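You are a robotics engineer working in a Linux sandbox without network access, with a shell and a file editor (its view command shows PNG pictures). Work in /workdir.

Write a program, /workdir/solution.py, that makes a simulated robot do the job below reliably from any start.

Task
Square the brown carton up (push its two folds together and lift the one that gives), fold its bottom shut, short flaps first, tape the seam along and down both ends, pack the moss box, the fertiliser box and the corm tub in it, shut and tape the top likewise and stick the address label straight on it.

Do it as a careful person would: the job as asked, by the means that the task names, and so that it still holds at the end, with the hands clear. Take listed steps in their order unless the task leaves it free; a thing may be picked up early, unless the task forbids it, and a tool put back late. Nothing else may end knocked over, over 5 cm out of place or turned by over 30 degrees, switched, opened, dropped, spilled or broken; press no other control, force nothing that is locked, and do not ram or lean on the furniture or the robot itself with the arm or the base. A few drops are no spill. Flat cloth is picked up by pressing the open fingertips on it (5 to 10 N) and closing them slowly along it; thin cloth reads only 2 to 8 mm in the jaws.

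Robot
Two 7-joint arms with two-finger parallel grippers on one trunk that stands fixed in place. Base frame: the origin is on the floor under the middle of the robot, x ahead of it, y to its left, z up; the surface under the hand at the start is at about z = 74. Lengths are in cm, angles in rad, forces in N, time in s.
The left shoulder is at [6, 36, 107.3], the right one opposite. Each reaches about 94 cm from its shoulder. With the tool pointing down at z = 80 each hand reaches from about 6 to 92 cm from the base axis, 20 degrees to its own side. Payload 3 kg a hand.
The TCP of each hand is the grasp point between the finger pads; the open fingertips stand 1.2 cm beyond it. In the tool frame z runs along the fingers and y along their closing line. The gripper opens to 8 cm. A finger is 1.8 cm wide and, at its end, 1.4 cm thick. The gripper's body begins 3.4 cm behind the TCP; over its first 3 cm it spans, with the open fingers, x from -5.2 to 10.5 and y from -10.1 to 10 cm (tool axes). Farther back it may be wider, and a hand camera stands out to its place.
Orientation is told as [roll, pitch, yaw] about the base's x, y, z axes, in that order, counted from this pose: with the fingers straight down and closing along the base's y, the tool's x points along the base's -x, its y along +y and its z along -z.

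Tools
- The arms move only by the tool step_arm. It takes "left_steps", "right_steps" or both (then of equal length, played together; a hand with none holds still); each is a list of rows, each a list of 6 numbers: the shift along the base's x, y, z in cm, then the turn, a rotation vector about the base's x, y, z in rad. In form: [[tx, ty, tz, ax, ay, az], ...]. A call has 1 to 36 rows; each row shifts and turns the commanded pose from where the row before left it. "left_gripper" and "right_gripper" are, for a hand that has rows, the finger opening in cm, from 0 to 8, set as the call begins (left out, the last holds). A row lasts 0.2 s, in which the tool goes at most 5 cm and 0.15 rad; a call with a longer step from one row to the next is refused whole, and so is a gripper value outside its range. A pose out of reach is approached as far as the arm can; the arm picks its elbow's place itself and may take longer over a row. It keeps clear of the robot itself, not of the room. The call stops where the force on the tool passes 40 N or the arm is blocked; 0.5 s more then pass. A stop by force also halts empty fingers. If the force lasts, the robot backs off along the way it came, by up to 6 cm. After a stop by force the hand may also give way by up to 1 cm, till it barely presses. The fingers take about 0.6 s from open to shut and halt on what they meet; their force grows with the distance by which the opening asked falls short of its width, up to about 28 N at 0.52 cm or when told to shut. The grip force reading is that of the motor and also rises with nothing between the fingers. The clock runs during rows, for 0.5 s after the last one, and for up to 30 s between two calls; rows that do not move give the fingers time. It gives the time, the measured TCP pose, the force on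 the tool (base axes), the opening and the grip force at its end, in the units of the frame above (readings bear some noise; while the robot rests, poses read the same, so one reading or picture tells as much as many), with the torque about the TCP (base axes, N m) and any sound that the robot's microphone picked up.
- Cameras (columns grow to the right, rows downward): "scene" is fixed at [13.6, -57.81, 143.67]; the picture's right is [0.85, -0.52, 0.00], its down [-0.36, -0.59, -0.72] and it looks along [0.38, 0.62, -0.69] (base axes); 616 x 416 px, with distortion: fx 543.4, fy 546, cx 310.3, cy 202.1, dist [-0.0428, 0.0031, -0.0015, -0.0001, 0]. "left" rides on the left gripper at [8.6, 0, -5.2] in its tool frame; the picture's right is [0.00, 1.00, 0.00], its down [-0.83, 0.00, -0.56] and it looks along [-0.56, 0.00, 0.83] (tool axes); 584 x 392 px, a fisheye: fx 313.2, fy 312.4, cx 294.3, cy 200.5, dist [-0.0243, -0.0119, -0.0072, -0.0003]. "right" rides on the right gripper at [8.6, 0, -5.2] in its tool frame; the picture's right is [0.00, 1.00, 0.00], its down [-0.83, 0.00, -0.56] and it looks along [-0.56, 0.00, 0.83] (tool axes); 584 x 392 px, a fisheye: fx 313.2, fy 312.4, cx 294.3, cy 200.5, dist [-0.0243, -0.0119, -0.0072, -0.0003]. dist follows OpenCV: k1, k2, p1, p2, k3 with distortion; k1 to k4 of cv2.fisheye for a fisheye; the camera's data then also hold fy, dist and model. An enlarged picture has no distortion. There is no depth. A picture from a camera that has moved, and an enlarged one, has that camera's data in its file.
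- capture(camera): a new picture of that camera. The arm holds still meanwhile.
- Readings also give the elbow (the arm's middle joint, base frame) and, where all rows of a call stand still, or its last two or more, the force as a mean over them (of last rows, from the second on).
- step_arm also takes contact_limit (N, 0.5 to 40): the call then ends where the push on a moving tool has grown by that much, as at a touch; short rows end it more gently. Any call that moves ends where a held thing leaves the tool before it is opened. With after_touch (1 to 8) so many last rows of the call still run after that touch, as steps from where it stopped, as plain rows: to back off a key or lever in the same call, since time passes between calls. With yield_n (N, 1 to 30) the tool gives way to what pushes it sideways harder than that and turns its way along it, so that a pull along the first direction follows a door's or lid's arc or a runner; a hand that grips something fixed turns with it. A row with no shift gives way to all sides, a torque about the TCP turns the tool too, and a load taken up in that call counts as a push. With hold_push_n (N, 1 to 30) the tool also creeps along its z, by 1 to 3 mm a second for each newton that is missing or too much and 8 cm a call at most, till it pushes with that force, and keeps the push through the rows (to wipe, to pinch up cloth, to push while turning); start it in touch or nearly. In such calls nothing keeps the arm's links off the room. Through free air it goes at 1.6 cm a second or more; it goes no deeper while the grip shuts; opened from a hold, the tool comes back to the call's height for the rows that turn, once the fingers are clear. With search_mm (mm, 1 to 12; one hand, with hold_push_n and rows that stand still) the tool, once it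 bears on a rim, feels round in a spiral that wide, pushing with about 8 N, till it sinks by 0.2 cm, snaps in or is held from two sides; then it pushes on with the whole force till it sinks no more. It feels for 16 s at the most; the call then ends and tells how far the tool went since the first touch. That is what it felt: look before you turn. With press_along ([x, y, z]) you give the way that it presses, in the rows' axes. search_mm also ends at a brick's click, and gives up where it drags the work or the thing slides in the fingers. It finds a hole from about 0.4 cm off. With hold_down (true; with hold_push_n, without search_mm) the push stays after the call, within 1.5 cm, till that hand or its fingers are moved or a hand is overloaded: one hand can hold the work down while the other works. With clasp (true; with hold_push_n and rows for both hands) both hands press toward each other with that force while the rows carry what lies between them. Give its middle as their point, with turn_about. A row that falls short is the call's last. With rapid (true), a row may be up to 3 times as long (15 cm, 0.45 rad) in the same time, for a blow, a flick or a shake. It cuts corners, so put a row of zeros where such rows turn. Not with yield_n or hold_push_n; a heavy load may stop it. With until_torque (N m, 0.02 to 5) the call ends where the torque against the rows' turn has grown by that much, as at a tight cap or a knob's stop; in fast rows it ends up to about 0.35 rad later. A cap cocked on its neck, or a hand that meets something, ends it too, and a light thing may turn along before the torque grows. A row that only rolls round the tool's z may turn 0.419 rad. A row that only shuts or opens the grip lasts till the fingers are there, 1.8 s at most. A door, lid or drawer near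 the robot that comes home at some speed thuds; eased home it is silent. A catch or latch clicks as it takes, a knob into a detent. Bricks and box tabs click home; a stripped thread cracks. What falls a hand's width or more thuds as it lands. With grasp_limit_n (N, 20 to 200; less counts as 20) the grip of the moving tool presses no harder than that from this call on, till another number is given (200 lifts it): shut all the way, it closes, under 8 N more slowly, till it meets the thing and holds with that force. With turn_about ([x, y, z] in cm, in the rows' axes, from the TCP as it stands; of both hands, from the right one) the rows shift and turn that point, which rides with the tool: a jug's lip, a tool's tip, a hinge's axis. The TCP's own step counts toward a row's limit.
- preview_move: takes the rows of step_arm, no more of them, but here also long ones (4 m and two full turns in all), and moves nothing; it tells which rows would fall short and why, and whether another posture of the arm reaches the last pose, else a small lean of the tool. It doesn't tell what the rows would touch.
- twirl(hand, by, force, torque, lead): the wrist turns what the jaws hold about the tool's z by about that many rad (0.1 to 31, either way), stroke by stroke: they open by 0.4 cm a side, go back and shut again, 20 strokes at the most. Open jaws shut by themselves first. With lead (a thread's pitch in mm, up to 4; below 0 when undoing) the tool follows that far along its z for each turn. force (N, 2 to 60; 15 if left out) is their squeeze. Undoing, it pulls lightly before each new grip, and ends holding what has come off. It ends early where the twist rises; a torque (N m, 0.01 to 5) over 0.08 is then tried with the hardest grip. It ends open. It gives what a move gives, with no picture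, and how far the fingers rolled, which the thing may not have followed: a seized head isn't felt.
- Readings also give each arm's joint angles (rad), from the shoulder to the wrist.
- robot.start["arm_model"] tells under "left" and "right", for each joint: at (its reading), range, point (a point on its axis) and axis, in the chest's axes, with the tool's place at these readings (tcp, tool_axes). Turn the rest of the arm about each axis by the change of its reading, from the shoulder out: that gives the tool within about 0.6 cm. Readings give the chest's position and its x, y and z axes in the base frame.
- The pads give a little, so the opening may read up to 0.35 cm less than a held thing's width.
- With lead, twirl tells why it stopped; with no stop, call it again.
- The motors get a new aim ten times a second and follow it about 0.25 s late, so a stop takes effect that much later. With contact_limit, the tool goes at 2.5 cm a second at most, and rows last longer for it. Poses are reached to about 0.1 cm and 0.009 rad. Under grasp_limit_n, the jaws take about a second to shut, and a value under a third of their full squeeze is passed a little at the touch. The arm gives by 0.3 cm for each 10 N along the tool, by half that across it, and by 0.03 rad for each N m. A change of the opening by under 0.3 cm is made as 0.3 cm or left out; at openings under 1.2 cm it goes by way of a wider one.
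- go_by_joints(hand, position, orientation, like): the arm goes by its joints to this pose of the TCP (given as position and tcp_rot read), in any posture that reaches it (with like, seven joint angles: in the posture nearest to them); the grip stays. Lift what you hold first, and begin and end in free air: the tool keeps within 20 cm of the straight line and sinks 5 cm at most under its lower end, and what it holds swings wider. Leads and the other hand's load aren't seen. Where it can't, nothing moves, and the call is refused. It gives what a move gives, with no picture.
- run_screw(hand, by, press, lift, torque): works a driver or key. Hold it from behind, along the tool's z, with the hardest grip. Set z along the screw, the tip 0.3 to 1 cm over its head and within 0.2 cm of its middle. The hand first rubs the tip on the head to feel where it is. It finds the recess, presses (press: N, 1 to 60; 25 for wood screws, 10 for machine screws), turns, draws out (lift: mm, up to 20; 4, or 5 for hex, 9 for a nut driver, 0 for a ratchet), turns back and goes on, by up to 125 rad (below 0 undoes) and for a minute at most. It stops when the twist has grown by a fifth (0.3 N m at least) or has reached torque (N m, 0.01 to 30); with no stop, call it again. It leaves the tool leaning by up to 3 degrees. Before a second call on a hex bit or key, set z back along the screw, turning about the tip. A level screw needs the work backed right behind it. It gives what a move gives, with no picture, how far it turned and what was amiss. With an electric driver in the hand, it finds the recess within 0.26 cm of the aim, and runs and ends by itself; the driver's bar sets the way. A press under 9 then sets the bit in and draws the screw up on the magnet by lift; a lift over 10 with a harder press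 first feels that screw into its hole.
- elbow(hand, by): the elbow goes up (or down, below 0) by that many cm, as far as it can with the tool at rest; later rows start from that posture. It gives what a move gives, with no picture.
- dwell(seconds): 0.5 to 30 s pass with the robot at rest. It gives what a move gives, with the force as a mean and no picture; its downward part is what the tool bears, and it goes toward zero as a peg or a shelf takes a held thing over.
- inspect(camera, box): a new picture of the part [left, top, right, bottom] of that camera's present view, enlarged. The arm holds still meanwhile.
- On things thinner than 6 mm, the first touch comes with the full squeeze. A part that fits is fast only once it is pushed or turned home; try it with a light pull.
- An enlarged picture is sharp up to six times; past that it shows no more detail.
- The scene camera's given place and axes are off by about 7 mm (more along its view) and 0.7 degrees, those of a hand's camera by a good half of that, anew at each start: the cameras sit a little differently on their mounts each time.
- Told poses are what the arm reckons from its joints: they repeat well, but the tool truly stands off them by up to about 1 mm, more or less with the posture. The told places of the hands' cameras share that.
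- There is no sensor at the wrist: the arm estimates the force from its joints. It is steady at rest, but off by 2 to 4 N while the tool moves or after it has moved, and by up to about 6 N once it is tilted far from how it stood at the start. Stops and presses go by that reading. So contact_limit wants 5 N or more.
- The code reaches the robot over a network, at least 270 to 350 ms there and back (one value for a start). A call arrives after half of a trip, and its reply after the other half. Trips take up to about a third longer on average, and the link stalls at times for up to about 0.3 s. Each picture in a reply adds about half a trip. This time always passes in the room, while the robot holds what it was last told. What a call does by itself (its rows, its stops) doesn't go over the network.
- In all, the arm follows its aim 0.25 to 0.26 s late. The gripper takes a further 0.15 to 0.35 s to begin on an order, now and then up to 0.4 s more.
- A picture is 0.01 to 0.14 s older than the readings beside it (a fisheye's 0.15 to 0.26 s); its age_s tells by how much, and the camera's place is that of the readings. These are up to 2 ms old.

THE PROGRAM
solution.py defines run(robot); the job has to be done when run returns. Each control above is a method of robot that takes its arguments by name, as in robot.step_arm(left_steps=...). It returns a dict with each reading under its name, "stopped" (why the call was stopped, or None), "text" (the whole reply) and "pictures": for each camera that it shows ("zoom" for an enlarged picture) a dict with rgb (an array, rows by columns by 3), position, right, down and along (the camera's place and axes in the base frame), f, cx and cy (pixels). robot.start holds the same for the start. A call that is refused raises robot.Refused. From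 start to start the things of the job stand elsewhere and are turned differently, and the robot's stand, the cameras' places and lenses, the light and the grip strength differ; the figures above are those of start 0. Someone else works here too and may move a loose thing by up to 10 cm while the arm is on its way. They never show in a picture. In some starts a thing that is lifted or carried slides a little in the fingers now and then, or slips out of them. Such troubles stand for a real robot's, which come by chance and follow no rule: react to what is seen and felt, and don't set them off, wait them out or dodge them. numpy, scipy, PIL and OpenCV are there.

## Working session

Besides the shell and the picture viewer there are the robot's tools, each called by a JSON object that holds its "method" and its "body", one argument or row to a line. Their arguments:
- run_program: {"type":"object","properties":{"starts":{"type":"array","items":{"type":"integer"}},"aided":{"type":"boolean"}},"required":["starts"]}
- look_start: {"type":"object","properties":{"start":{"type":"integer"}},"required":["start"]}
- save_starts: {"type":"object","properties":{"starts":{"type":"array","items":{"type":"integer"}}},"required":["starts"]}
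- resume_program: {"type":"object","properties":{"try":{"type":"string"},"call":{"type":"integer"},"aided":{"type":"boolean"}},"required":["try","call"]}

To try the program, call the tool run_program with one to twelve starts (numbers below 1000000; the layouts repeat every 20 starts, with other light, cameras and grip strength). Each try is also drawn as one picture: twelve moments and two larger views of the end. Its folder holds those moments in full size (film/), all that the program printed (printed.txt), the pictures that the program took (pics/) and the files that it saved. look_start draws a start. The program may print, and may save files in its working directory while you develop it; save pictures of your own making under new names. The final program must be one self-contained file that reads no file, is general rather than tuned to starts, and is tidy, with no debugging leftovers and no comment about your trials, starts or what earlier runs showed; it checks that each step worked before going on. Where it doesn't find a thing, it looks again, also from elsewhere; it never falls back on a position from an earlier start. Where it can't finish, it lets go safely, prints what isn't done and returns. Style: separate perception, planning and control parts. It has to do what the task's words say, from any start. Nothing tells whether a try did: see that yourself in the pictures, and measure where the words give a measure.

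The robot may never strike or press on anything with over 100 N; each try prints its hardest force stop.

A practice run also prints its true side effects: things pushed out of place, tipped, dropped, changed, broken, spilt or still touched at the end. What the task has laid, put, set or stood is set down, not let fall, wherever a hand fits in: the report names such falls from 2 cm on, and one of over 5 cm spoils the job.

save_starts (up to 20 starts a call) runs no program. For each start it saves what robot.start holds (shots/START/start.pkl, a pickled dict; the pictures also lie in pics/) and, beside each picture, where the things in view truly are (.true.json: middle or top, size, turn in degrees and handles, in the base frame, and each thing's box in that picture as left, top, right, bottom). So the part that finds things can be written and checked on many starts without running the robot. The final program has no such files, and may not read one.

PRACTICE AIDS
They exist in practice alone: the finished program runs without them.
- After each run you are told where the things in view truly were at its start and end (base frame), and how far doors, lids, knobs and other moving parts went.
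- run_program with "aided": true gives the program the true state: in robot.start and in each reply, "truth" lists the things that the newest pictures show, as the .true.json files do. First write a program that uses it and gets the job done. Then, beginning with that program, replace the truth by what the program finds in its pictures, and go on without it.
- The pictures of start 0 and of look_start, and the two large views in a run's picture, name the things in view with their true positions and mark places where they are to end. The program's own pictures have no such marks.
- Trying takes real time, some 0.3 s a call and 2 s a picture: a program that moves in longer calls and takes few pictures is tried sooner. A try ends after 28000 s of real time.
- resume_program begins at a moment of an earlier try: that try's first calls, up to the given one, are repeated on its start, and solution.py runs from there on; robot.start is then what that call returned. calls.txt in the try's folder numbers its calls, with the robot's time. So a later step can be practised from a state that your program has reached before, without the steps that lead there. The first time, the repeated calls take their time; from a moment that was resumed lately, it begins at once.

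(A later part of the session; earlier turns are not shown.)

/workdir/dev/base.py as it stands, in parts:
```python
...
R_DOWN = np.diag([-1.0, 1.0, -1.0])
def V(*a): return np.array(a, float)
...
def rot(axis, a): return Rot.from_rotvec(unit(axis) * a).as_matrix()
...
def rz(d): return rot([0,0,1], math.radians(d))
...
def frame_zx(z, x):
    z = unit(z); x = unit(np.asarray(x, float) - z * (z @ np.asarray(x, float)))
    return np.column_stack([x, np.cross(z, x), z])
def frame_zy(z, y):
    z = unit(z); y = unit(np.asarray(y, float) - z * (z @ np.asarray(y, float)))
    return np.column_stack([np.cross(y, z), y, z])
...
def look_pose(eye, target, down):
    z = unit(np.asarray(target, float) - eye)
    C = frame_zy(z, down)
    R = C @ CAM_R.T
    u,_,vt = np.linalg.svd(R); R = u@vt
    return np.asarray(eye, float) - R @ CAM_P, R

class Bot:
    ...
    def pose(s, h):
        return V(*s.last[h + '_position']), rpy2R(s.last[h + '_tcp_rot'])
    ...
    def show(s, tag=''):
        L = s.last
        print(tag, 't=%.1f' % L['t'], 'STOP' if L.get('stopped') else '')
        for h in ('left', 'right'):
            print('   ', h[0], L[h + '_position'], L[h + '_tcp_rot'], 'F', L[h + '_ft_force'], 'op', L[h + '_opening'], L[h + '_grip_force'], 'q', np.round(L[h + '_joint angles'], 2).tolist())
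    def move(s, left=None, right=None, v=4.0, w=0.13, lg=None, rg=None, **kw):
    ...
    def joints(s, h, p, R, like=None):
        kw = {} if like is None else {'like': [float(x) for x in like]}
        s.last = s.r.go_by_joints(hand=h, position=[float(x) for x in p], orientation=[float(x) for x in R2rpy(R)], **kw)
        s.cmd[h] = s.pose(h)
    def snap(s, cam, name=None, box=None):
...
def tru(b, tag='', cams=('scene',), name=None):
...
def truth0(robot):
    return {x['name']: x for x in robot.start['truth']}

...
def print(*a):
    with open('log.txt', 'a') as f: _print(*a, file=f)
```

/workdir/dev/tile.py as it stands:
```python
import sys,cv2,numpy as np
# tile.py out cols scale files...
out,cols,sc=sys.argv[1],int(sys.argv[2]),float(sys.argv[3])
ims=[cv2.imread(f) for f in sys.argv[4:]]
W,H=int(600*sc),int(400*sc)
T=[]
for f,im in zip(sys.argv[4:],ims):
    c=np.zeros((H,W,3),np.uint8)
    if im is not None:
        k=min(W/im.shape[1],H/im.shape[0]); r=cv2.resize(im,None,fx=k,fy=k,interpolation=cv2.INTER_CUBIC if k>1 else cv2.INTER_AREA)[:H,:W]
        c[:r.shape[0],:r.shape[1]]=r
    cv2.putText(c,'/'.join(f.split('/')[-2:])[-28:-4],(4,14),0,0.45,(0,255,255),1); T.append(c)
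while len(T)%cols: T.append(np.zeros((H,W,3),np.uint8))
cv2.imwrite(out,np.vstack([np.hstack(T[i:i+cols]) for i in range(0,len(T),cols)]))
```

```bash
cd /workdir; cat >> dev/base.py <<'EOF'
X, Y, Z = np.eye(3)
def dirv(d): return V(math.cos(math.radians(d)), math.sin(math.radians(d)), 0)
def guntruth(b, tag, cam='right', name=None):
    rep = b.r.capture(camera=cam)
    if name: cv2.imwrite(name + '.png', rep['pictures'][cam]['rgb'][:, :, ::-1])
    g = [x for x in rep.get('truth') or [] if 'tape' in x['name']]
    p, R = b.pose('right'); L = b.last
    print('##', tag, [(x['name'][:12], np.round((V(*x['centre']) - p) @ R, 1).tolist(), x['yaw'], x['tilt']) for x in g], 'F', L['right_ft_force'], 'M', L['right_moment'], 'op', L['right_opening'], L['right_grip_force'], [l for l in L['text'].split('\n') if 'sound' in l or 'hear' in l])
EOF
cat > dev/e4.py <<'EOF'
def run(robot):
    b = Bot(robot)
    T = truth0(robot); G = T['green tape gun']; C = T['brown carton']
    g = V(*G['centre']); u = dirv(G['yaw']); v = np.cross(Z,u)
    gu = -6.0
    P = g + gu*u - 1.8*v; R = frame_zx(-Z, -u)
    b.move(right=(P+10*Z,R), rg=6)
    b.move(right=(P+1*Z,R), v=2); b.move(right=(P,R), v=0.4)
    guntruth(b,'open')
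    b.move(right=(P,R), rg=0); b.last=robot.dwell(seconds=1); guntruth(b,'shut', name='g0')
    b.move(right=(P+3*Z,R), v=0.5); b.last=robot.dwell(seconds=1); guntruth(b,'lift3', name='g1')
    b.move(right=(P+25*Z,R), v=2); b.last=robot.dwell(seconds=1); guntruth(b,'lift25', name='g2')
    def gp(roller,d,lean):
        l=math.radians(lean); u=-(math.cos(l)*Z+math.sin(l)*d); v=-(math.cos(l)*d-math.sin(l)*Z); w=np.cross(u,v)
        return roller-(14.15-gu)*u+3.25*v, frame_zx(-w,-u)
    c = V(*C['centre']); e = dirv(C['yaw']); c[2]=75.2
    b.move(left=look_pose(V(38,14,92), c+10*e, Z))
    s = c+4*e
    b.move(right=gp(s+10*Z,e,15), v=3, w=0.1); b.show(); guntruth(b,'over', name='g3'); b.snap('left','l3')
    b.move(right=gp(s+3*Z,e,15), v=2); b.last=robot.dwell(seconds=1); guntruth(b,'near')
    b.move(right=gp(s+0*Z,e,15), v=0.15, contact_limit=5); print(b.cmd['right'][0]-gp(s,e,15)[0]); guntruth(b,'touch')
    p,R = b.cmd['right']
    b.move(right=(p-0.4*Z,R), v=0.2); guntruth(b,'press'); b.snap('left','l4')
    for k in range(1,4):
        b.move(right=(p-0.4*Z+4*k*e,R), v=0.5); guntruth(b,'roll'); b.snap('left','l5%d'%k)
    tru(b,'x',name='s')
    b.move(right=(p+4*Z+12*e,R), v=0.5); guntruth(b,'up'); b.snap('left','l6'); b.snap('left','l6z',[220,130,370,280]); b.snap('right','r6')
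    print(b.last['text'])
EOF
./mk dev/base.py dev/e4.py
```

```text
(no output)
```

{"method": "run_program", "body": {
  "starts": [16],
  "aided": true
}}

```text
start 16: the program ran to its end; ended at 58 s after 40 calls; force stops 0; side effects: cp gun is still touched; picture: runs/007_start16/film.png
truly, at the start (base frame, cm): brown carton middle [46.3, -8.7, 74.2], turned -107.0 degrees; moss box middle [50.7, 20.8, 76.0], turned -178.0 degrees; brown carton inside top [42.5, -7.5, 80.8], turned -107.0 degrees; fertiliser box middle [50.4, 8.2, 75.5], turned 41.0 degrees; corm tub middle [40.1, 19.6, 76.6], turned 119.0 degrees; address label middle [63.3, 18.0, 81.5], turned -85.0 degrees; brown carton back top flap middle [50.1, -23.4, 75.0], turned to 0.0 degrees (shut 90.0, open 0.0); brown carton right top flap middle [48.7, -26.6, 74.4], turned to -0.0 degrees (shut 90.0, open 0.0); brown carton back wall middle [42.6, -21.1, 75.0], turned to 178.0 degrees (shut 90.0, open 0.0); label feeder middle [67.2, 18.3, 77.7], turned -85.0 degrees; brown carton front top flap middle [53.9, -11.0, 74.2], turned to 0.0 degrees (shut 90.0, open 0.0); brown carton right wall middle [41.5, -24.5, 74.4], turned to 2.0 degrees (shut 90.0, open 0.0); brown carton left top flap middle [54.5, -7.5, 74.8], turned to 0.0 degrees (shut 90.0, open 0.0); green tape gun middle [51.8, -42.9, 76.9], turned 2.0 degrees; brown carton left wall middle [47.3, -5.3, 74.8], turned to 2.0 degrees (shut 90.0, open 0.0); brown carton back bottom flap middle [35.0, -18.8, 75.0], turned to 0.0 degrees (shut 90.0, open 0.0)
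truly, at the end (base frame, cm): brown carton middle [46.3, -8.7, 74.2], turned -107.0 degrees; moss box middle [50.7, 20.8, 76.0], turned -178.0 degrees; brown carton inside top [42.5, -7.5, 80.8], turned -107.0 degrees; fertiliser box middle [50.4, 8.2, 75.5], turned 41.0 degrees; corm tub middle [40.1, 19.6, 76.6], turned 119.0 degrees; address label middle [63.3, 18.0, 81.5], turned -85.0 degrees; green tape gun middle [37.9, -22.2, 95.8], turned 147.0 degrees; brown carton left bottom flap middle [40.1, -3.2, 74.8], turned to 0.0 degrees (shut 90.0, open 0.0); brown carton front bottom flap middle [38.8, -6.4, 74.2], turned to 0.0 degrees (shut 90.0, open 0.0); brown carton left wall middle [47.3, -5.3, 74.8], turned to 2.0 degrees (shut 90.0, open 0.0); brown carton back wall middle [42.6, -21.1, 75.0], turned to 178.0 degrees (shut 90.0, open 0.0); brown carton left top flap middle [54.5, -7.5, 74.8], turned to 0.0 degrees (shut 90.0, open 0.0); brown carton right wall middle [41.5, -24.5, 74.4], turned to 2.0 degrees (shut 90.0, open 0.0); brown carton back bottom flap middle [35.0, -18.8, 75.0], turned to 0.0 degrees (shut 90.0, open 0.0); brown carton back top flap middle [50.1, -23.4, 75.0], turned to 0.0 degrees (shut 90.0, open 0.0); brown carton right bottom flap middle [34.4, -22.3, 74.4], turned to -0.0 degrees (shut 90.0, open 0.0)
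truly, parts that move: brown carton back top flap turns from 90 (shut) to 0 (open) degrees: 0 at the start, 0 to 0 on the way, 0 at the end; brown carton right top flap turns from 90 (shut) to 0 (open) degrees: -0 at the start, -0 to -0 on the way, -0 at the end; brown carton back wall turns from 90 (shut) to 0 (open) degrees: 178 at the start, 178 to 178 on the way, 178 at the end; brown carton front top flap turns from 90 (shut) to 0 (open) degrees: 0 at the start, 0 to 0 on the way, 0 at the end; brown carton right wall turns from 90 (shut) to 0 (open) degrees: 2 at the start, 2 to 2 on the way, 2 at the end; brown carton left top flap turns from 90 (shut) to 0 (open) degrees: 0 at the start, 0 to 0 on the way, 0 at the end; brown carton left wall turns from 90 (shut) to 0 (open) degrees: 2 at the start, 2 to 2 on the way, 2 at the end; brown carton back bottom flap turns from 90 (shut) to 0 (open) degrees: 0 at the start, 0 to 0 on the way, 0 at the end
```

```bash
cd $(/workdir/last); cat log.txt | sed -E 's/[A-Z]{3}=-?0(\.[0-9])? //g' | cut -c1-260 | head -19;  python3 ../../dev/tile.py /tmp/a.png 3 0.9 g2.png l3.png l53.png s_scene.png l6z.png r6.png
```

```text
## open [('green tape g', [-6.1, 1.8, -0.0], 2.0, 0)] F [0.0, -0.7, 0.4] M [0.1, -0.12, 0.01] op 6.0 0.0 []
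## shut [('green tape g', [-6.1, 1.7, 0.0], 2.0, 0)] F [-0.8, -1.7, 0.2] M [0.29, -0.22, -0.02] op 2.21 23.5 []
## lift3 [('green tape g', [-5.9, 1.7, 0.9], 2.0, 8)] F [1.1, -0.3, -3.9] M [-0.02, 0.21, -0.28] op 2.21 23.0 []
## lift25 [('green tape g', [-4.4, 1.7, 4.2], 2.0, 42)] F [0.3, -1.2, -4.3] M [-0.03, 0.3, 0.04] op 2.21 23.0 []
 t=28.1 
    l [39.58, 4.07, 91.5] [0.005, -0.499, -1.405] F [0.9, -0.7, -1.5] op 8.0 0.1 q [0.76, -0.02, 0.05, 2.63, 1.2, 0.29, -1.72]
    r [44.6, -14.52, 105.65] [1.519, 1.307, 1.22] F [1.7, -4.0, -2.5] op 2.19 23.2 q [0.12, 0.52, 0.09, 1.73, 0.69, 2.3, 0.3]
## over [('green tape g', [-4.4, 1.7, 4.2], 147.0, 130)] F [1.7, -4.0, -2.5] M [-0.56, -0.18, -0.33] op 2.19 23.2 []
## near [('green tape g', [-4.4, 1.7, 4.1], 147.0, 130)] F [2.7, -2.3, -1.0] M [-0.73, -0.27, -0.1] op 2.19 23.1 []
[0. 0. 0.]
## touch [('green tape g', [-4.4, 1.7, 4.1], 147.0, 130)] F [1.5, -2.5, -1.3] M [-0.72, -0.11, -0.14] op 2.19 23.3 []
## press [('green tape g', [-4.4, 1.7, 4.1], 147.0, 130)] F [3.4, -2.7, -1.1] M [-0.58, -0.27, -0.04] op 2.19 22.9 []
## roll [('green tape g', [-4.4, 1.7, 4.1], 147.0, 130)] F [2.4, 0.1, -3.7] M [-0.63, 0.12, 0.19] op 2.19 22.9 []
## roll [('green tape g', [-4.4, 1.7, 4.1], 147.0, 130)] F [2.1, -1.3, -2.6] M [-0.69, 0.0, 0.04] op 2.19 23.4 []
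## roll [('green tape g', [-4.4, 1.7, 4.1], 147.0, 130)] F [1.9, -1.6, -2.5] M [-0.6, -0.05, 0.01] op 2.19 23.1 []
## x C[46.3, -8.7, 74.2] y-107.0 t0 BW=178 LW=2 RW=2  FL [0.5, -0.8, -1.1] FR [1.9, -1.6, -2.5]
## up [('green tape g', [-4.4, 1.7, 4.1], 147.0, 130)] F [2.5, -2.9, -3.4] M [-0.64, -0.09, -0.07] op 2.19 23.2 []
t: 55.6
left_position: [39.57, 4.07, 91.5]
```

View /tmp/a.png

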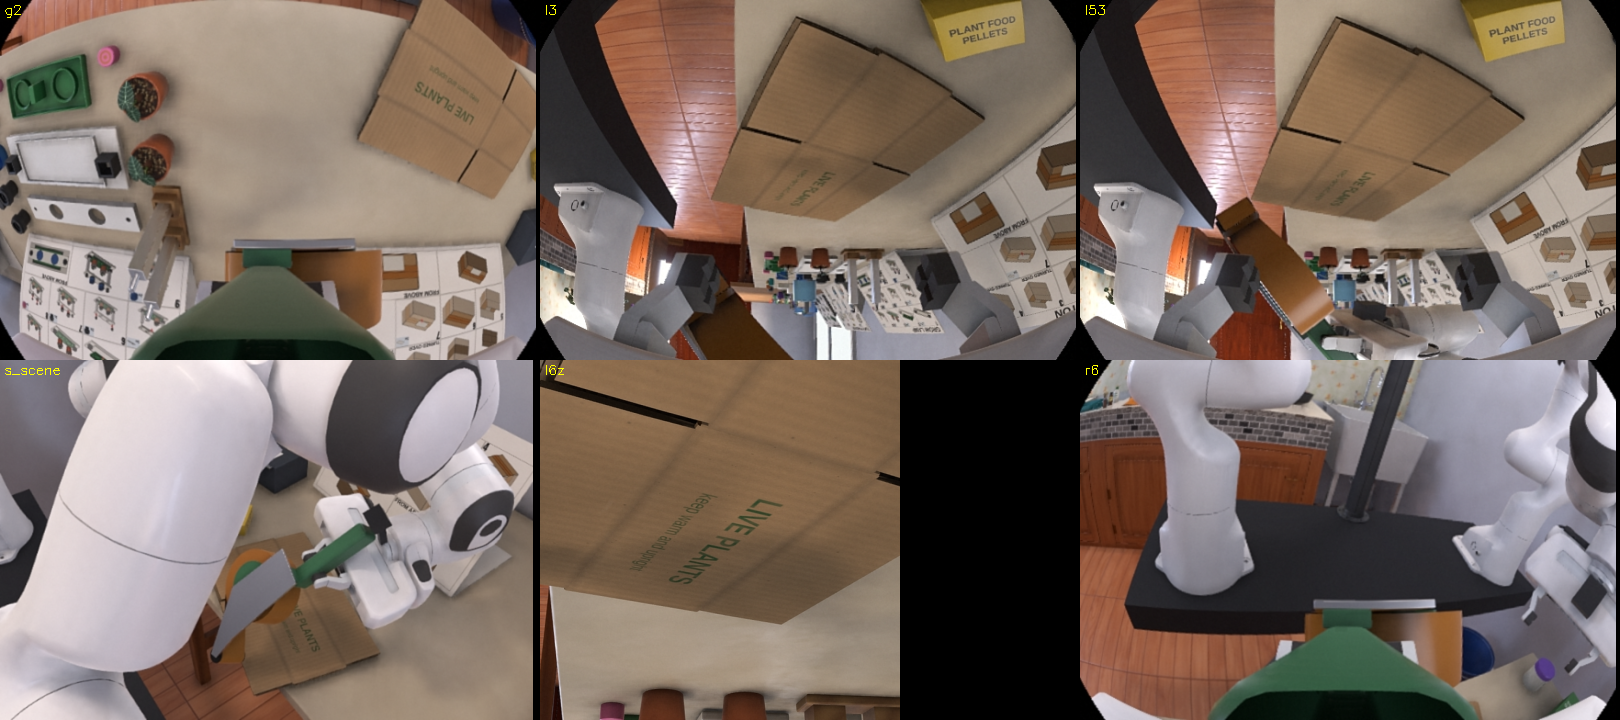

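```bash
cd /workdir; cat > dev/e4.py <<'EOF'
def run(robot):
    b = Bot(robot)
    T = truth0(robot); G = T['green tape gun']; C = T['brown carton']
    g = V(*G['centre']); u = dirv(G['yaw']); v = np.cross(Z,u)
    gu = -5.0
    P = g + gu*u - 1.8*v; R = frame_zx(-Z, u)
    b.move(right=(P+20*Z,rz(90)@R_DOWN), rg=6)
    b.move(right=(P+10*Z,R), rg=6)
    b.move(right=(P+1*Z,R), v=2); b.move(right=(P,R), v=0.4)
    b.move(right=(P,R), rg=0); b.last=robot.dwell(seconds=1); guntruth(b,'shut', name='g0')
    b.move(right=(P+15*Z,R), v=1); b.move(right=(P+25*Z,R), v=2); b.last=robot.dwell(seconds=1); guntruth(b,'lift25', name='g2')
    tt = [x for x in robot.capture(camera='scene')['truth'] if 'gun' in x['name']][0]; print(tt)
    be = math.radians(tt['tilt'])
    ut = V(math.cos(be),0,math.sin(be)); vt = V(0,-1,0); Gt = np.column_stack([ut,vt,np.cross(ut,vt)])
    def gp(roller,d,lean):
        l=math.radians(lean); u=-(math.cos(l)*Z+math.sin(l)*d); v=-(math.cos(l)*d-math.sin(l)*Z); w=np.cross(u,v)
        return roller-(14.15-gu)*u+3.25*v, np.column_stack([u,v,w])@Gt.T
    c = V(*C['centre']); e = dirv(C['yaw']); c[2]=75.2+1.2
    b.move(left=look_pose(V(32,8,84), c+10*e, Z))
    s = c+4*e
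    b.move(right=(V(50,-30,112),R)); b.show()
    b.joints('right',*gp(s+10*Z,e,15)); b.show(); guntruth(b,'over', 'scene', name='g3'); b.snap('left','l3')
    b.move(right=gp(s+2*Z,e,15), v=2); b.last=robot.dwell(seconds=1); guntruth(b,'near','scene')
    b.move(right=gp(s-1*Z,e,15), v=0.15, contact_limit=5); print(b.cmd['right'][0]-gp(s,e,15)[0]); guntruth(b,'touch','left')
    p,R = b.cmd['right']
    b.move(right=(p-0.3*Z,R), v=0.2); guntruth(b,'press','left',name='l4')
    for k in range(1,4):
        b.move(right=(p-0.3*Z+4*k*e,R), v=0.5); guntruth(b,'roll','left',name='l5%d'%k)
    tru(b,'x',name='s')
    b.move(right=(p+4*Z+12*e,R), v=0.5); guntruth(b,'up','left',name='l6'); b.snap('left','l6z',[220,130,370,280]); b.snap('right','r6')
EOF
./mk dev/base.py dev/e4.py
```

```text
(no output)
```

{"method": "run_program", "body": {
  "starts": [16],
  "aided": true
}}

```text
start 16: the program ran to its end; ended at 57 s after 35 calls; force stops 0; side effects: cp gun is still touched; picture: runs/008_start16/film.png
truly, at the start (base frame, cm): brown carton middle [46.3, -8.7, 74.2], turned -107.0 degrees; moss box middle [50.7, 20.8, 76.0], turned -178.0 degrees; brown carton inside top [42.5, -7.5, 80.8], turned -107.0 degrees; fertiliser box middle [50.4, 8.2, 75.5], turned 41.0 degrees; corm tub middle [40.1, 19.6, 76.6], turned 119.0 degrees; address label middle [63.3, 18.0, 81.5], turned -85.0 degrees; brown carton back top flap middle [50.1, -23.4, 75.0], turned to 0.0 degrees (shut 90.0, open 0.0); brown carton right top flap middle [48.7, -26.6, 74.4], turned to -0.0 degrees (shut 90.0, open 0.0); brown carton back wall middle [42.6, -21.1, 75.0], turned to 178.0 degrees (shut 90.0, open 0.0); label feeder middle [67.2, 18.3, 77.7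], turned -85.0 degrees; brown carton front top flap middle [53.9, -11.0, 74.2], turned to 0.0 degrees (shut 90.0, open 0.0); brown carton right wall middle [41.5, -24.5, 74.4], turned to 2.0 degrees (shut 90.0, open 0.0); brown carton left top flap middle [54.5, -7.5, 74.8], turned to 0.0 degrees (shut 90.0, open 0.0); green tape gun middle [51.8, -42.9, 76.9], turned 2.0 degrees; brown carton left wall middle [47.3, -5.3, 74.8], turned to 2.0 degrees (shut 90.0, open 0.0); brown carton back bottom flap middle [35.0, -18.8, 75.0], turned to 0.0 degrees (shut 90.0, open 0.0)
truly, at the end (base frame, cm): brown carton middle [46.3, -8.7, 74.2], turned -107.0 degrees; moss box middle [50.7, 20.8, 76.0], turned -178.0 degrees; brown carton inside top [42.5, -7.5, 80.8], turned -107.0 degrees; fertiliser box middle [50.4, 8.2, 75.5], turned 41.0 degrees; corm tub middle [40.1, 19.6, 76.6], turned 119.0 degrees; green tape gun middle [41.7, -23.0, 95.4], turned 77.0 degrees; brown carton left bottom flap middle [40.1, -3.2, 74.8], turned to 0.0 degrees (shut 90.0, open 0.0); brown carton front bottom flap middle [38.8, -6.4, 74.2], turned to 0.0 degrees (shut 90.0, open 0.0); brown carton left wall middle [47.3, -5.3, 74.8], turned to 2.0 degrees (shut 90.0, open 0.0); brown carton back bottom flap middle [35.0, -18.8, 75.0], turned to 0.0 degrees (shut 90.0, open 0.0); brown carton left top flap middle [54.5, -7.5, 74.8], turned to 0.0 degrees (shut 90.0, open 0.0); brown carton front top flap middle [53.9, -11.0, 74.2], turned to 0.1 degrees (shut 90.0, open 0.0); brown carton back wall middle [42.6, -21.1, 75.0], turned to 178.0 degrees (shut 90.0, open 0.0); brown carton right bottom flap middle [34.4, -22.3, 74.4], turned to 0.0 degrees (shut 90.0, open 0.0); brown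 carton right wall middle [41.5, -24.5, 74.4], turned to 2.0 degrees (shut 90.0, open 0.0); brown carton back top flap middle [50.1, -23.4, 75.0], turned to 0.0 degrees (shut 90.0, open 0.0)
truly, parts that move: brown carton back top flap turns from 90 (shut) to 0 (open) degrees: 0 at the start, 0 to 0 on the way, 0 at the end; brown carton right top flap turns from 90 (shut) to 0 (open) degrees: -0 at the start, -0 to -0 on the way, 0 at the end; brown carton back wall turns from 90 (shut) to 0 (open) degrees: 178 at the start, 178 to 178 on the way, 178 at the end; brown carton front top flap turns from 90 (shut) to 0 (open) degrees: 0 at the start, 0 to 0.1 on the way, 0.1 at the end; brown carton right wall turns from 90 (shut) to 0 (open) degrees: 2 at the start, 2 to 2 on the way, 2 at the end; brown carton left top flap turns from 90 (shut) to 0 (open) degrees: 0 at the start, 0 to 0 on the way, 0 at the end; brown carton left wall turns from 90 (shut) to 0 (open) degrees: 2 at the start, 2 to 2 on the way, 2 at the end; brown carton back bottom flap turns from 90 (shut) to 0 (open) degrees: 0 at the start, 0 to 0 on the way, 0 at the end
```

```bash
cd $(/workdir/last); cat log.txt | sed -E 's/[A-Z]{3}=-?0(\.[0-9])? //g' | cut -c1-260 | head -24;  python3 ../../dev/tile.py /tmp/a.png 3 0.9 g2.png l4.png l53.png s_scene.png l6z.png r6.png
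```

```text
## shut [('green tape g', [5.0, -1.7, 0.0], 2.0, 0)] F [0.9, 0.0, 1.0] M [0.1, 0.14, 0.17] op 2.21 23.3 []
## lift25 [('green tape g', [4.4, -1.6, 2.3], 2.0, 27)] F [1.0, -0.3, -4.0] M [0.0, 0.47, -0.07] op 2.21 22.6 []
{'name': 'green tape gun', 'centre': [51.2, -43.1, 99.6], 'size': [30.7, 12.5, 5.8], 'yaw': 2.0, 'tilt': 27, 'foot_top_z': [90.1, 109.1], 'handles': [[42.9, -45.1, 103.8]]}
 t=28.7 
    l [35.91, -1.21, 85.68] [0.004, -0.716, -1.164] F [0.2, -0.9, -0.1] op 8.0 0.1 q [1.06, 0.2, -0.12, 2.46, 2.51, 0.28, -2.68]
    r [50.0, -30.08, 111.94] [-0.002, 0.002, -3.107] F [1.7, -0.3, -3.8] op 2.21 22.8 q [0.07, -0.35, 0.06, 2.31, 0.02, 1.18, -3.06]
 t=30.8 
    l [35.92, -1.18, 85.68] [0.004, -0.716, -1.164] F [0.7, -1.6, -0.7] op 8.0 0.1 q [1.06, 0.2, -0.12, 2.46, 2.51, 0.28, -2.68]
    r [44.6, -14.23, 105.73] [-0.527, -1.028, -2.974] F [0.7, -4.0, -2.2] op 2.19 23.2 q [-0.15, 0.24, 0.4, 1.94, 0.56, 1.88, -2.82]
## over [('green tape g', [4.4, -1.7, 2.4], 74.0, 90)] F [0.7, -4.0, -2.2] M [-0.39, 0.11, -0.39] op 2.19 23.2 []
## near [('green tape g', [4.4, -1.7, 2.4], 78.0, 91)] F [1.6, -2.5, -2.2] M [-0.42, 0.19, -0.13] op 2.19 22.8 []
stopped: stopped in row 15 (right hand): the force on the tool changed by as much as was asked; the
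[-0.01923702 -0.03705495  0.03135853]
## touch [('green tape g', [4.4, -1.8, 2.4], 77.0, 91)] F [1.9, -2.4, -0.7] M [-0.44, 0.2, -0.1] op 2.19 23.4 []
## press [('green tape g', [4.4, -1.7, 2.4], 78.0, 91)] F [0.8, -3.4, 7.1] M [-0.36, 0.38, -0.08] op 2.19 22.7 []
## roll [('green tape g', [4.3, -1.7, 2.4], 76.0, 91)] F [3.4, -0.8, 7.0] M [0.0, 0.01, 0.01] op 2.21 23.3 []
## roll [('green tape g', [4.4, -1.7, 2.3], 77.0, 91)] F [2.0, 0.2, 3.9] M [-0.11, 0.14, 0.04] op 2.21 23.0 []
## roll [('green tape g', [4.4, -1.7, 2.3], 77.0, 91)] F [2.3, -2.3, 0.8] M [-0.23, 0.19, -0.06] op 2.21 22.9 []
## x C[46.3, -8.7, 74.5] y-107.0 t2 BW=178 LW=2 RW=2  FL [0.3, -1.5, -0.7] FR [2.3, -2.3, 0.8]
## up [('green tape g', [4.4, -1.7, 2.4], 77.0, 91)] F [3.8, -2.2, -3.8] M [-0.3, 0.25, -0.17] op 2.19 23.4 []
```

View /tmp/a.png

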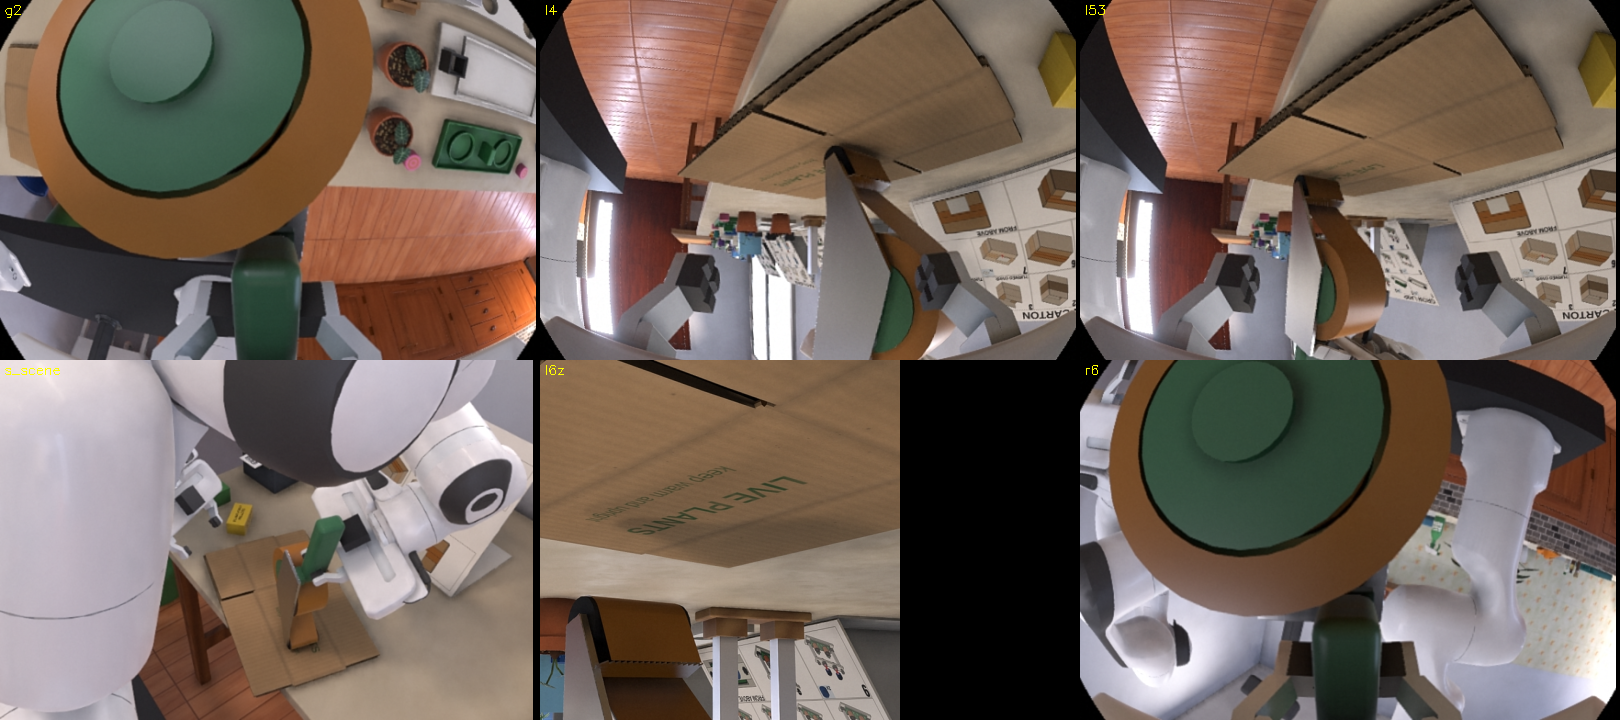

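```bash
cd /workdir
cat > dev/s1.py <<'EOF'
def square(b, c, e, top=119):
    RL = rot(np.cross(Z,e), -math.radians(20))@frame_zx(-Z, -e)
    phi = math.radians(15); op = 4
    zt = -math.sin(phi)*e - math.cos(phi)*Z; yt = math.cos(phi)*e - math.sin(phi)*Z
    RR = frame_zy(zt, -yt)
    PL = c - 10.1*e; PR = c+23.1*e
    hook = op/2*yt + 1.2*zt     # inner bottom corner of the hook finger
    l0 = PL - 1.3*e + 1.55*Z
    r0 = PR + 0.5*Z - hook
    b.move(left=(l0-1*e+12*Z, RL), right=(r0+e+12*Z, RR), lg=4, rg=op)
    b.move(left=(l0-1*e+2*Z, RL), right=(r0+e+2*Z, RR),v=2)
    b.move(left=[(l0-1*e, RL),(l0,RL)], right=[(r0+e, RR),(r0+0.3*e,RR)],v=0.3)
    b.move(right=(r0-3*e, RR), v=0.15, contact_limit=6)
    p0 = b.cmd['right'][0].copy(); print('touch at', (p0-r0)@e)
    def arc(t): 
        t=math.radians(t); return 13*(math.cos(t)*e+math.sin(t)*Z)
    def rep(tag):
        tru(b,tag+' %.2f %.2f |%.2f'%((b.pose('right')[0]-r0)@e,(b.pose('right')[0]-r0)[2],(b.pose('left')[0]-l0)@e), cams=('right',), name=tag)
    b.move(right=(p0-1.3*e, RR), v=0.2); rep('p')
    def pose(t, pre, dn=0): return (p0+arc(t)-arc(2)-pre*e-dn*Z, RR)
    b.move(right=pose(6,1.3), v=0.3); rep('a6')
    b.move(right=pose(12,1.3), v=0.5); rep('a12')
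    b.move(right=[pose(20,1.1),pose(30,.8)], v=1); rep('a30')
    b.move(right=[pose(40,.6),pose(50,.5),pose(60,.5),pose(70,.5)], v=1); rep('a70')
    b.move(right=pose(70,.5,0.5), v=0.3); rep('a70d')
    b.move(left=[(l0-3*e+1*Z, RL),(l0-12*e+15*Z, RL)], v=2); rep('free')
    b.move(right=[pose(t,.5,0.5) for t in (80,90)], v=1); rep('a90')
    b.move(right=[pose(t,.5,0.4) for t in (100,110,top)], v=1); rep('atop')
    b.move(right=[pose(t,.5,0.0) for t in (110,100,90)], v=1); rep('back')
    p=pose(90,0)[0]
    b.move(right=[(p+1*e+1*Z,RR),(p+3*e+10*Z,RR)], v=1); rep('rel'); tru(b,'end',name='sq')
def run(robot):
    b = Bot(robot)
    T = truth0(robot)['brown carton']
    c = V(*T['centre']); c[2]=74
    square(b,c,dirv(T['yaw']))
EOF
./mk dev/base.py dev/s1.py; cat > lg <<'EOF'
#!/bin/bash
cd $(/workdir/last); cat log.txt | sed -E 's/[A-Z]{3}=-?0(\.[0-9])? //g' | cut -c1-240
if [ $# -gt 0 ]; then c=$1; s=$2; shift; shift; python3 /workdir/dev/tile.py /tmp/a.png $c $s $(for f in "$@"; do echo $f.png; done); fi
EOF
chmod +x lg
```

```text
(no output)
```

{"method": "run_program", "body": {
  "starts": [16],
  "aided": true
}}

```text
start 16: the program ran to its end; ended at 48 s after 27 calls; force stops 1, the hardest at 43 N; side effects: none; picture: runs/009_start16/film.png
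truly, at the start (base frame, cm): brown carton middle [46.3, -8.7, 74.2], turned -107.0 degrees; moss box middle [50.7, 20.8, 76.0], turned -178.0 degrees; brown carton inside top [42.5, -7.5, 80.8], turned -107.0 degrees; fertiliser box middle [50.4, 8.2, 75.5], turned 41.0 degrees; corm tub middle [40.1, 19.6, 76.6], turned 119.0 degrees; address label middle [63.3, 18.0, 81.5], turned -85.0 degrees; brown carton back top flap middle [50.1, -23.4, 75.0], turned to 0.0 degrees (shut 90.0, open 0.0); brown carton right top flap middle [48.7, -26.6, 74.4], turned to -0.0 degrees (shut 90.0, open 0.0); brown carton back wall middle [42.6, -21.1, 75.0], turned to 178.0 degrees (shut 90.0, open 0.0); label feeder middle [67.2, 18.3, 77.7], turned -85.0 degrees; brown carton front top flap middle [53.9, -11.0, 74.2], turned to 0.0 degrees (shut 90.0, open 0.0); brown carton right wall middle [41.5, -24.5, 74.4], turned to 2.0 degrees (shut 90.0, open 0.0); brown carton left top flap middle [54.5, -7.5, 74.8], turned to 0.0 degrees (shut 90.0, open 0.0); green tape gun middle [51.8, -42.9, 76.9], turned 2.0 degrees; brown carton left wall middle [47.3, -5.3, 74.8], turned to 2.0 degrees (shut 90.0, open 0.0); brown carton back bottom flap middle [35.0, -18.8, 75.0], turned to 0.0 degrees (shut 90.0, open 0.0)
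truly, at the end (base frame, cm): brown carton middle [47.7, -4.6, 74.2], turned -107.0 degrees; moss box middle [50.7, 20.8, 76.0], turned -178.0 degrees; brown carton inside top [43.9, -3.4, 80.9], turned -107.0 degrees; fertiliser box middle [51.6, 11.3, 75.5], turned 41.0 degrees; corm tub middle [40.1, 19.6, 76.6], turned 119.0 degrees; address label middle [63.3, 18.0, 81.5], turned -85.0 degrees; label feeder middle [67.2, 18.3, 77.7], turned -85.0 degrees; brown carton left wall middle [48.7, -1.2, 74.8], turned to 2.0 degrees (shut 90.0, open 0.0); brown carton back wall middle [43.8, -17.0, 75.0], turned to 178.0 degrees (shut 90.0, open 0.0); brown carton right wall middle [42.8, -20.3, 74.4], turned to 2.0 degrees (shut 90.0, open 0.0); brown carton left top flap middle [55.9, -3.4, 74.8], turned to 0.1 degrees (shut 90.0, open 0.0); brown carton left bottom flap middle [41.6, 1.0, 74.8], turned to 0.1 degrees (shut 90.0, open 0.0); brown carton back top flap middle [51.3, -19.3, 75.0], turned to 0.3 degrees (shut 90.0, open 0.0); brown carton back bottom flap middle [36.3, -14.6, 75.0], turned to 0.3 degrees (shut 90.0, open 0.0); brown carton right top flap middle [49.9, -22.6, 74.4], turned to -0.2 degrees (shut 90.0, open 0.0); brown carton right bottom flap middle [35.6, -18.1, 74.4], turned to -0.2 degrees (shut 90.0, open 0.0)
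truly, parts that move: brown carton back top flap turns from 90 (shut) to 0 (open) degrees: 0 at the start, 0 to 0.3 on the way, 0.3 at the end; brown carton right top flap turns from 90 (shut) to 0 (open) degrees: -0 at the start, -0.3 to -0 on the way, -0.2 at the end; brown carton back wall turns from 90 (shut) to 0 (open) degrees: 178 at the start, 178 to 178 on the way, 178 at the end; brown carton front top flap turns from 90 (shut) to 0 (open) degrees: 0 at the start, -0.1 to 0 on the way, -0.1 at the end; brown carton right wall turns from 90 (shut) to 0 (open) degrees: 2 at the start, 2 to 2 on the way, 2 at the end; brown carton left top flap turns from 90 (shut) to 0 (open) degrees: 0 at the start, 0 to 0.1 on the way, 0.1 at the end; brown carton left wall turns from 90 (shut) to 0 (open) degrees: 2 at the start, 2 to 2 on the way, 2 at the end; brown carton back bottom flap turns from 90 (shut) to 0 (open) degrees: 0 at the start, 0 to 0.3 on the way, 0.3 at the end
```

```bash
/workdir/lg 3 0.8 p_right a12_right a70_right atop_right rel_right sq_scene
```

```text
stopped: stopped in row 10 (right hand): the force on the tool changed by as much as was asked; the
touch at -0.8170160236079269
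## p -1.71 -0.06 |-0.46 C[46.8, -7.3, 74.2] y-107.0 t0 BW=178 LW=2 RW=2  FL [0.3, 6.5, 3.3] FR [-1.7, -10.5, 0.9]
## a6 -1.88 0.81 |-0.46 C[46.8, -7.2, 74.4] y-107.0 t2 BW=178 LW=2 RW=2  FL [0.8, 6.1, 3.5] FR [-0.9, -8.7, -2.2]
## a12 -2.00 2.12 |-0.48 C[46.9, -7.1, 74.8] y-107.0 t4 BW=178 LW=2 RW=2  FL [0.9, 6.9, 4.0] FR [-1.2, -9.1, -1.0]
## a30 -2.90 5.97 |-0.63 C[47.0, -6.7, 76.0] y-107.0 t11 BW=178 LW=2 RW=2  FL [1.5, 8.9, 6.3] FR [-1.3, -12.6, 0.8]
stopped: stopped in row 11 (right hand): the force on the tool passed its limit at 43 N (the readin
## a70 -6.61 10.60 |-1.38 C[47.7, -4.6, 74.2] y-107.0 t0 BW=178 LW=2 RW=2  FL [-1.3, 0.3, 0.1] FR [2.0, -1.0, 0.6]
## a70d -9.84 11.30 |-1.44 C[47.7, -4.6, 74.2] y-107.0 t0 BW=178 LW=2 RW=2  FL [-1.4, 0.4, 0.3] FR [0.9, -0.6, -1.8]
## free -9.82 11.30 |-13.46 C[47.7, -4.6, 74.2] y-107.0 t0 BW=178 LW=2 RW=2  FL [-0.1, -0.6, -0.9] FR [-0.2, -0.4, -0.7]
## a90 -14.25 12.05 |-13.43 C[47.7, -4.6, 74.2] y-107.0 t0 BW=178 LW=2 RW=2  FL [-0.2, -0.7, -0.6] FR [0.4, -1.3, 1.3]
## atop -20.58 10.62 |-13.43 C[47.7, -4.6, 74.2] y-107.0 t0 BW=178 LW=2 RW=2  FL [-0.2, -1.1, -0.1] FR [1.1, -1.4, 0.8]
## back -14.31 12.62 |-13.44 C[47.7, -4.6, 74.2] y-107.0 t0 BW=178 LW=2 RW=2  FL [-0.4, -1.2, -0.2] FR [1.7, 1.3, 0.3]
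## rel -10.80 22.68 |-13.44 C[47.7, -4.6, 74.2] y-107.0 t0 BW=178 LW=2 RW=2  FL [-0.3, -1.2, -0.1] FR [0.7, -0.5, -0.8]
## end C[47.7, -4.6, 74.2] y-107.0 t0 BW=178 LW=2 RW=2  FL [-0.3, -1.2, -0.1] FR [0.7, -0.5, -0.8]
```

View /tmp/a.png

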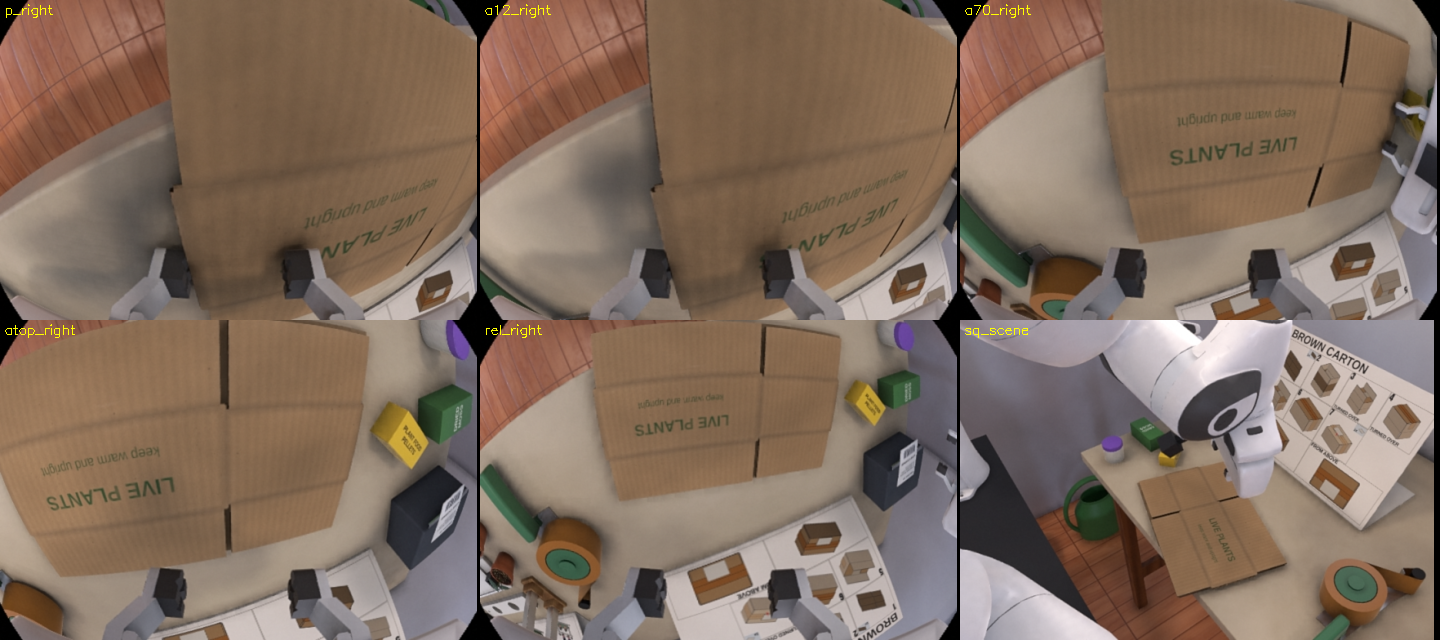

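```bash
cd /workdir; cat > dev/s1.py <<'EOF'
def square(b, c, e, top=119):
    def RLf(t): return rot(np.cross(Z,e), -math.radians(t))@frame_zx(-Z, -e)
    RL = RLf(0)
    phi = math.radians(15); op = 4
    zt = -math.sin(phi)*e - math.cos(phi)*Z; yt = math.cos(phi)*e - math.sin(phi)*Z
    RR = frame_zy(zt, -yt)
    PL = c - 10.1*e; PR = c+23.1*e
    hook = op/2*yt + 1.2*zt     # inner bottom corner of the hook finger
    l0 = PL - 0.95*e + 1.35*Z
    r0 = PR + 0.5*Z - hook
    b.move(left=(l0-1*e+12*Z, RL), right=(r0+e+12*Z, RR), lg=4, rg=op)
    b.move(left=(l0-1*e+2*Z, RL), right=(r0+e+2*Z, RR),v=2)
    b.move(left=[(l0-1*e, RL),(l0,RL)], right=[(r0+e, RR),(r0+0.3*e,RR)],v=0.3)
    b.move(right=(r0-3*e, RR), v=0.15, contact_limit=6)
    p0 = b.cmd['right'][0].copy(); print('touch at', (p0-r0)@e)
    def arc(t): 
        t=math.radians(t); return 13*(math.cos(t)*e+math.sin(t)*Z)
    def rep(tag):
        tru(b,tag+' %.2f %.2f |%.2f'%((b.pose('right')[0]-r0)@e,(b.pose('right')[0]-r0)[2],(b.pose('left')[0]-l0)@e), cams=('right',), name=tag)
    b.move(right=(p0-2.0*e, RR), v=0.2); rep('p')
    def pose(t, pre, dn=0): return (p0+arc(t)-arc(2)-pre*e-dn*Z, RR)
    b.move(right=pose(5,2), v=0.3); rep('a5')
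    b.move(right=pose(8,2), v=0.3); rep('a8')
    b.move(right=pose(12,2), v=0.5); rep('a12')
    b.move(right=[pose(20,1.5),pose(30,1),pose(45,.8)], v=1); rep('a45')
    p0 = p0+6*e; l0=l0+6*e
    b.move(left=(l0,RL), right=pose(45,.8), v=1); rep('slid')
    lt = (l0-0.3*e+0.25*Z, RLf(22))
    b.move(left=lt, right=pose(50,.8), v=1, w=0.06); rep('a50')
    b.move(right=[pose(60,.8),pose(70,.8)], v=1); rep('a70')
    b.move(right=pose(70,.8,0.5), v=0.3); rep('a70d')
    b.move(left=[(lt[0]-2*e+1*Z, lt[1]),(l0-12*e+15*Z, lt[1])], v=2); rep('free')
    b.move(right=[pose(t,.5,0.5) for t in (80,90)], v=1); rep('a90')
    b.move(right=[pose(t,.5,0.4) for t in (100,110,top)], v=1); rep('atop')
    b.move(right=[pose(t,.5,0.0) for t in (110,100,90)], v=1); rep('back')
    p=pose(90,0)[0]
    b.move(right=[(p+1*e+1*Z,RR),(p+3*e+10*Z,RR)], v=1); rep('rel'); tru(b,'end',name='sq')
def run(robot):
    b = Bot(robot)
    T = truth0(robot)['brown carton']
    c = V(*T['centre']); c[2]=74; e=dirv(T['yaw'])
    R=frame_zy(-Z,-e); p=c+6.5*e
    b.move(right=(p+6*Z,R),rg=8); b.move(right=(p+2.8*Z,R),v=1); b.move(right=(p+1.5*Z,R),v=.15,contact_limit=5); p=b.cmd['right'][0]; print(p)
    b.move(right=(p-0.4*Z,R),v=.2); tru(b,'press',('right',))
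    b.move(right=(p-0.4*Z+3*X,R),v=.3); T=tru(b,'drag',('right',))['brown carton']
    b.move(right=(p+5*Z+3*X,R),v=1); T=tru(b,'up',('right',))['brown carton']
    c = V(*T['centre']); c[2]=74
    square(b,c,dirv(T['yaw']))
EOF
./mk dev/base.py dev/s1.py
```

```text
(no output)
```

{"method": "run_program", "body": {
  "starts": [16],
  "aided": true
}}

```text
start 16: the program ran to its end; ended at 67 s after 42 calls; force stops 1, the hardest at 41 N; side effects: none; picture: runs/010_start16/film.png
truly, at the start (base frame, cm): brown carton middle [46.3, -8.7, 74.2], turned -107.0 degrees; moss box middle [50.7, 20.8, 76.0], turned -178.0 degrees; brown carton inside top [42.5, -7.5, 80.8], turned -107.0 degrees; fertiliser box middle [50.4, 8.2, 75.5], turned 41.0 degrees; corm tub middle [40.1, 19.6, 76.6], turned 119.0 degrees; address label middle [63.3, 18.0, 81.5], turned -85.0 degrees; brown carton back top flap middle [50.1, -23.4, 75.0], turned to 0.0 degrees (shut 90.0, open 0.0); brown carton right top flap middle [48.7, -26.6, 74.4], turned to -0.0 degrees (shut 90.0, open 0.0); brown carton back wall middle [42.6, -21.1, 75.0], turned to 178.0 degrees (shut 90.0, open 0.0); label feeder middle [67.2, 18.3, 77.7], turned -85.0 degrees; brown carton front top flap middle [53.9, -11.0, 74.2], turned to 0.0 degrees (shut 90.0, open 0.0); brown carton right wall middle [41.5, -24.5, 74.4], turned to 2.0 degrees (shut 90.0, open 0.0); brown carton left top flap middle [54.5, -7.5, 74.8], turned to 0.0 degrees (shut 90.0, open 0.0); green tape gun middle [51.8, -42.9, 76.9], turned 2.0 degrees; brown carton left wall middle [47.3, -5.3, 74.8], turned to 2.0 degrees (shut 90.0, open 0.0); brown carton back bottom flap middle [35.0, -18.8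, 75.0], turned to 0.0 degrees (shut 90.0, open 0.0)
truly, at the end (base frame, cm): brown carton middle [50.5, 0.1, 74.2], turned -103.0 degrees; moss box middle [50.7, 20.8, 76.0], turned -178.0 degrees; brown carton inside top [46.7, 1.0, 80.9], turned -103.0 degrees; fertiliser box middle [51.6, 13.5, 75.5], turned 12.0 degrees; corm tub middle [40.1, 19.6, 76.6], turned 119.0 degrees; address label middle [63.3, 18.0, 81.5], turned -85.0 degrees; brown carton left wall middle [51.3, 3.5, 74.8], turned to 2.0 degrees (shut 90.0, open 0.0); brown carton left top flap middle [58.6, 1.8, 74.8], turned to 0.1 degrees (shut 90.0, open 0.0); brown carton left bottom flap middle [44.0, 5.2, 74.8], turned to 0.1 degrees (shut 90.0, open 0.0); brown carton front top flap middle [58.2, -1.7, 74.2], turned to -0.0 degrees (shut 90.0, open 0.0); label feeder middle [67.2, 18.3, 77.7], turned -85.0 degrees; brown carton front bottom flap middle [42.8, 1.9, 74.2], turned to -0.0 degrees (shut 90.0, open 0.0); brown carton right wall middle [46.8, -16.0, 74.4], turned to 2.0 degrees (shut 90.0, open 0.0); brown carton right bottom flap middle [39.5, -14.3, 74.4], turned to -0.0 degrees (shut 90.0, open 0.0); brown carton back wall middle [47.6, -12.6, 75.0], turned to 178.0 degrees (shut 90.0, open 0.0); brown carton right top flap middle [54.1, -17.7, 74.4], turned to -0.1 degrees (shut 90.0, open 0.0)
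truly, parts that move: brown carton back top flap turns from 90 (shut) to 0 (open) degrees: 0 at the start, 0 to 0.2 on the way, 0.2 at the end; brown carton right top flap turns from 90 (shut) to 0 (open) degrees: -0 at the start, -0.1 to -0 on the way, -0.1 at the end; brown carton back wall turns from 90 (shut) to 0 (open) degrees: 178 at the start, 178 to 178 on the way, 178 at the end; brown carton front top flap turns from 90 (shut) to 0 (open) degrees: 0 at the start, 0 to 0.1 on the way, -0 at the end; brown carton right wall turns from 90 (shut) to 0 (open) degrees: 2 at the start, 2 to 2 on the way, 2 at the end; brown carton left top flap turns from 90 (shut) to 0 (open) degrees: 0 at the start, 0 to 0.1 on the way, 0.1 at the end; brown carton left wall turns from 90 (shut) to 0 (open) degrees: 2 at the start, 2 to 2 on the way, 2 at the end; brown carton back bottom flap turns from 90 (shut) to 0 (open) degrees: 0 at the start, 0 to 0.2 on the way, 0.2 at the end
```

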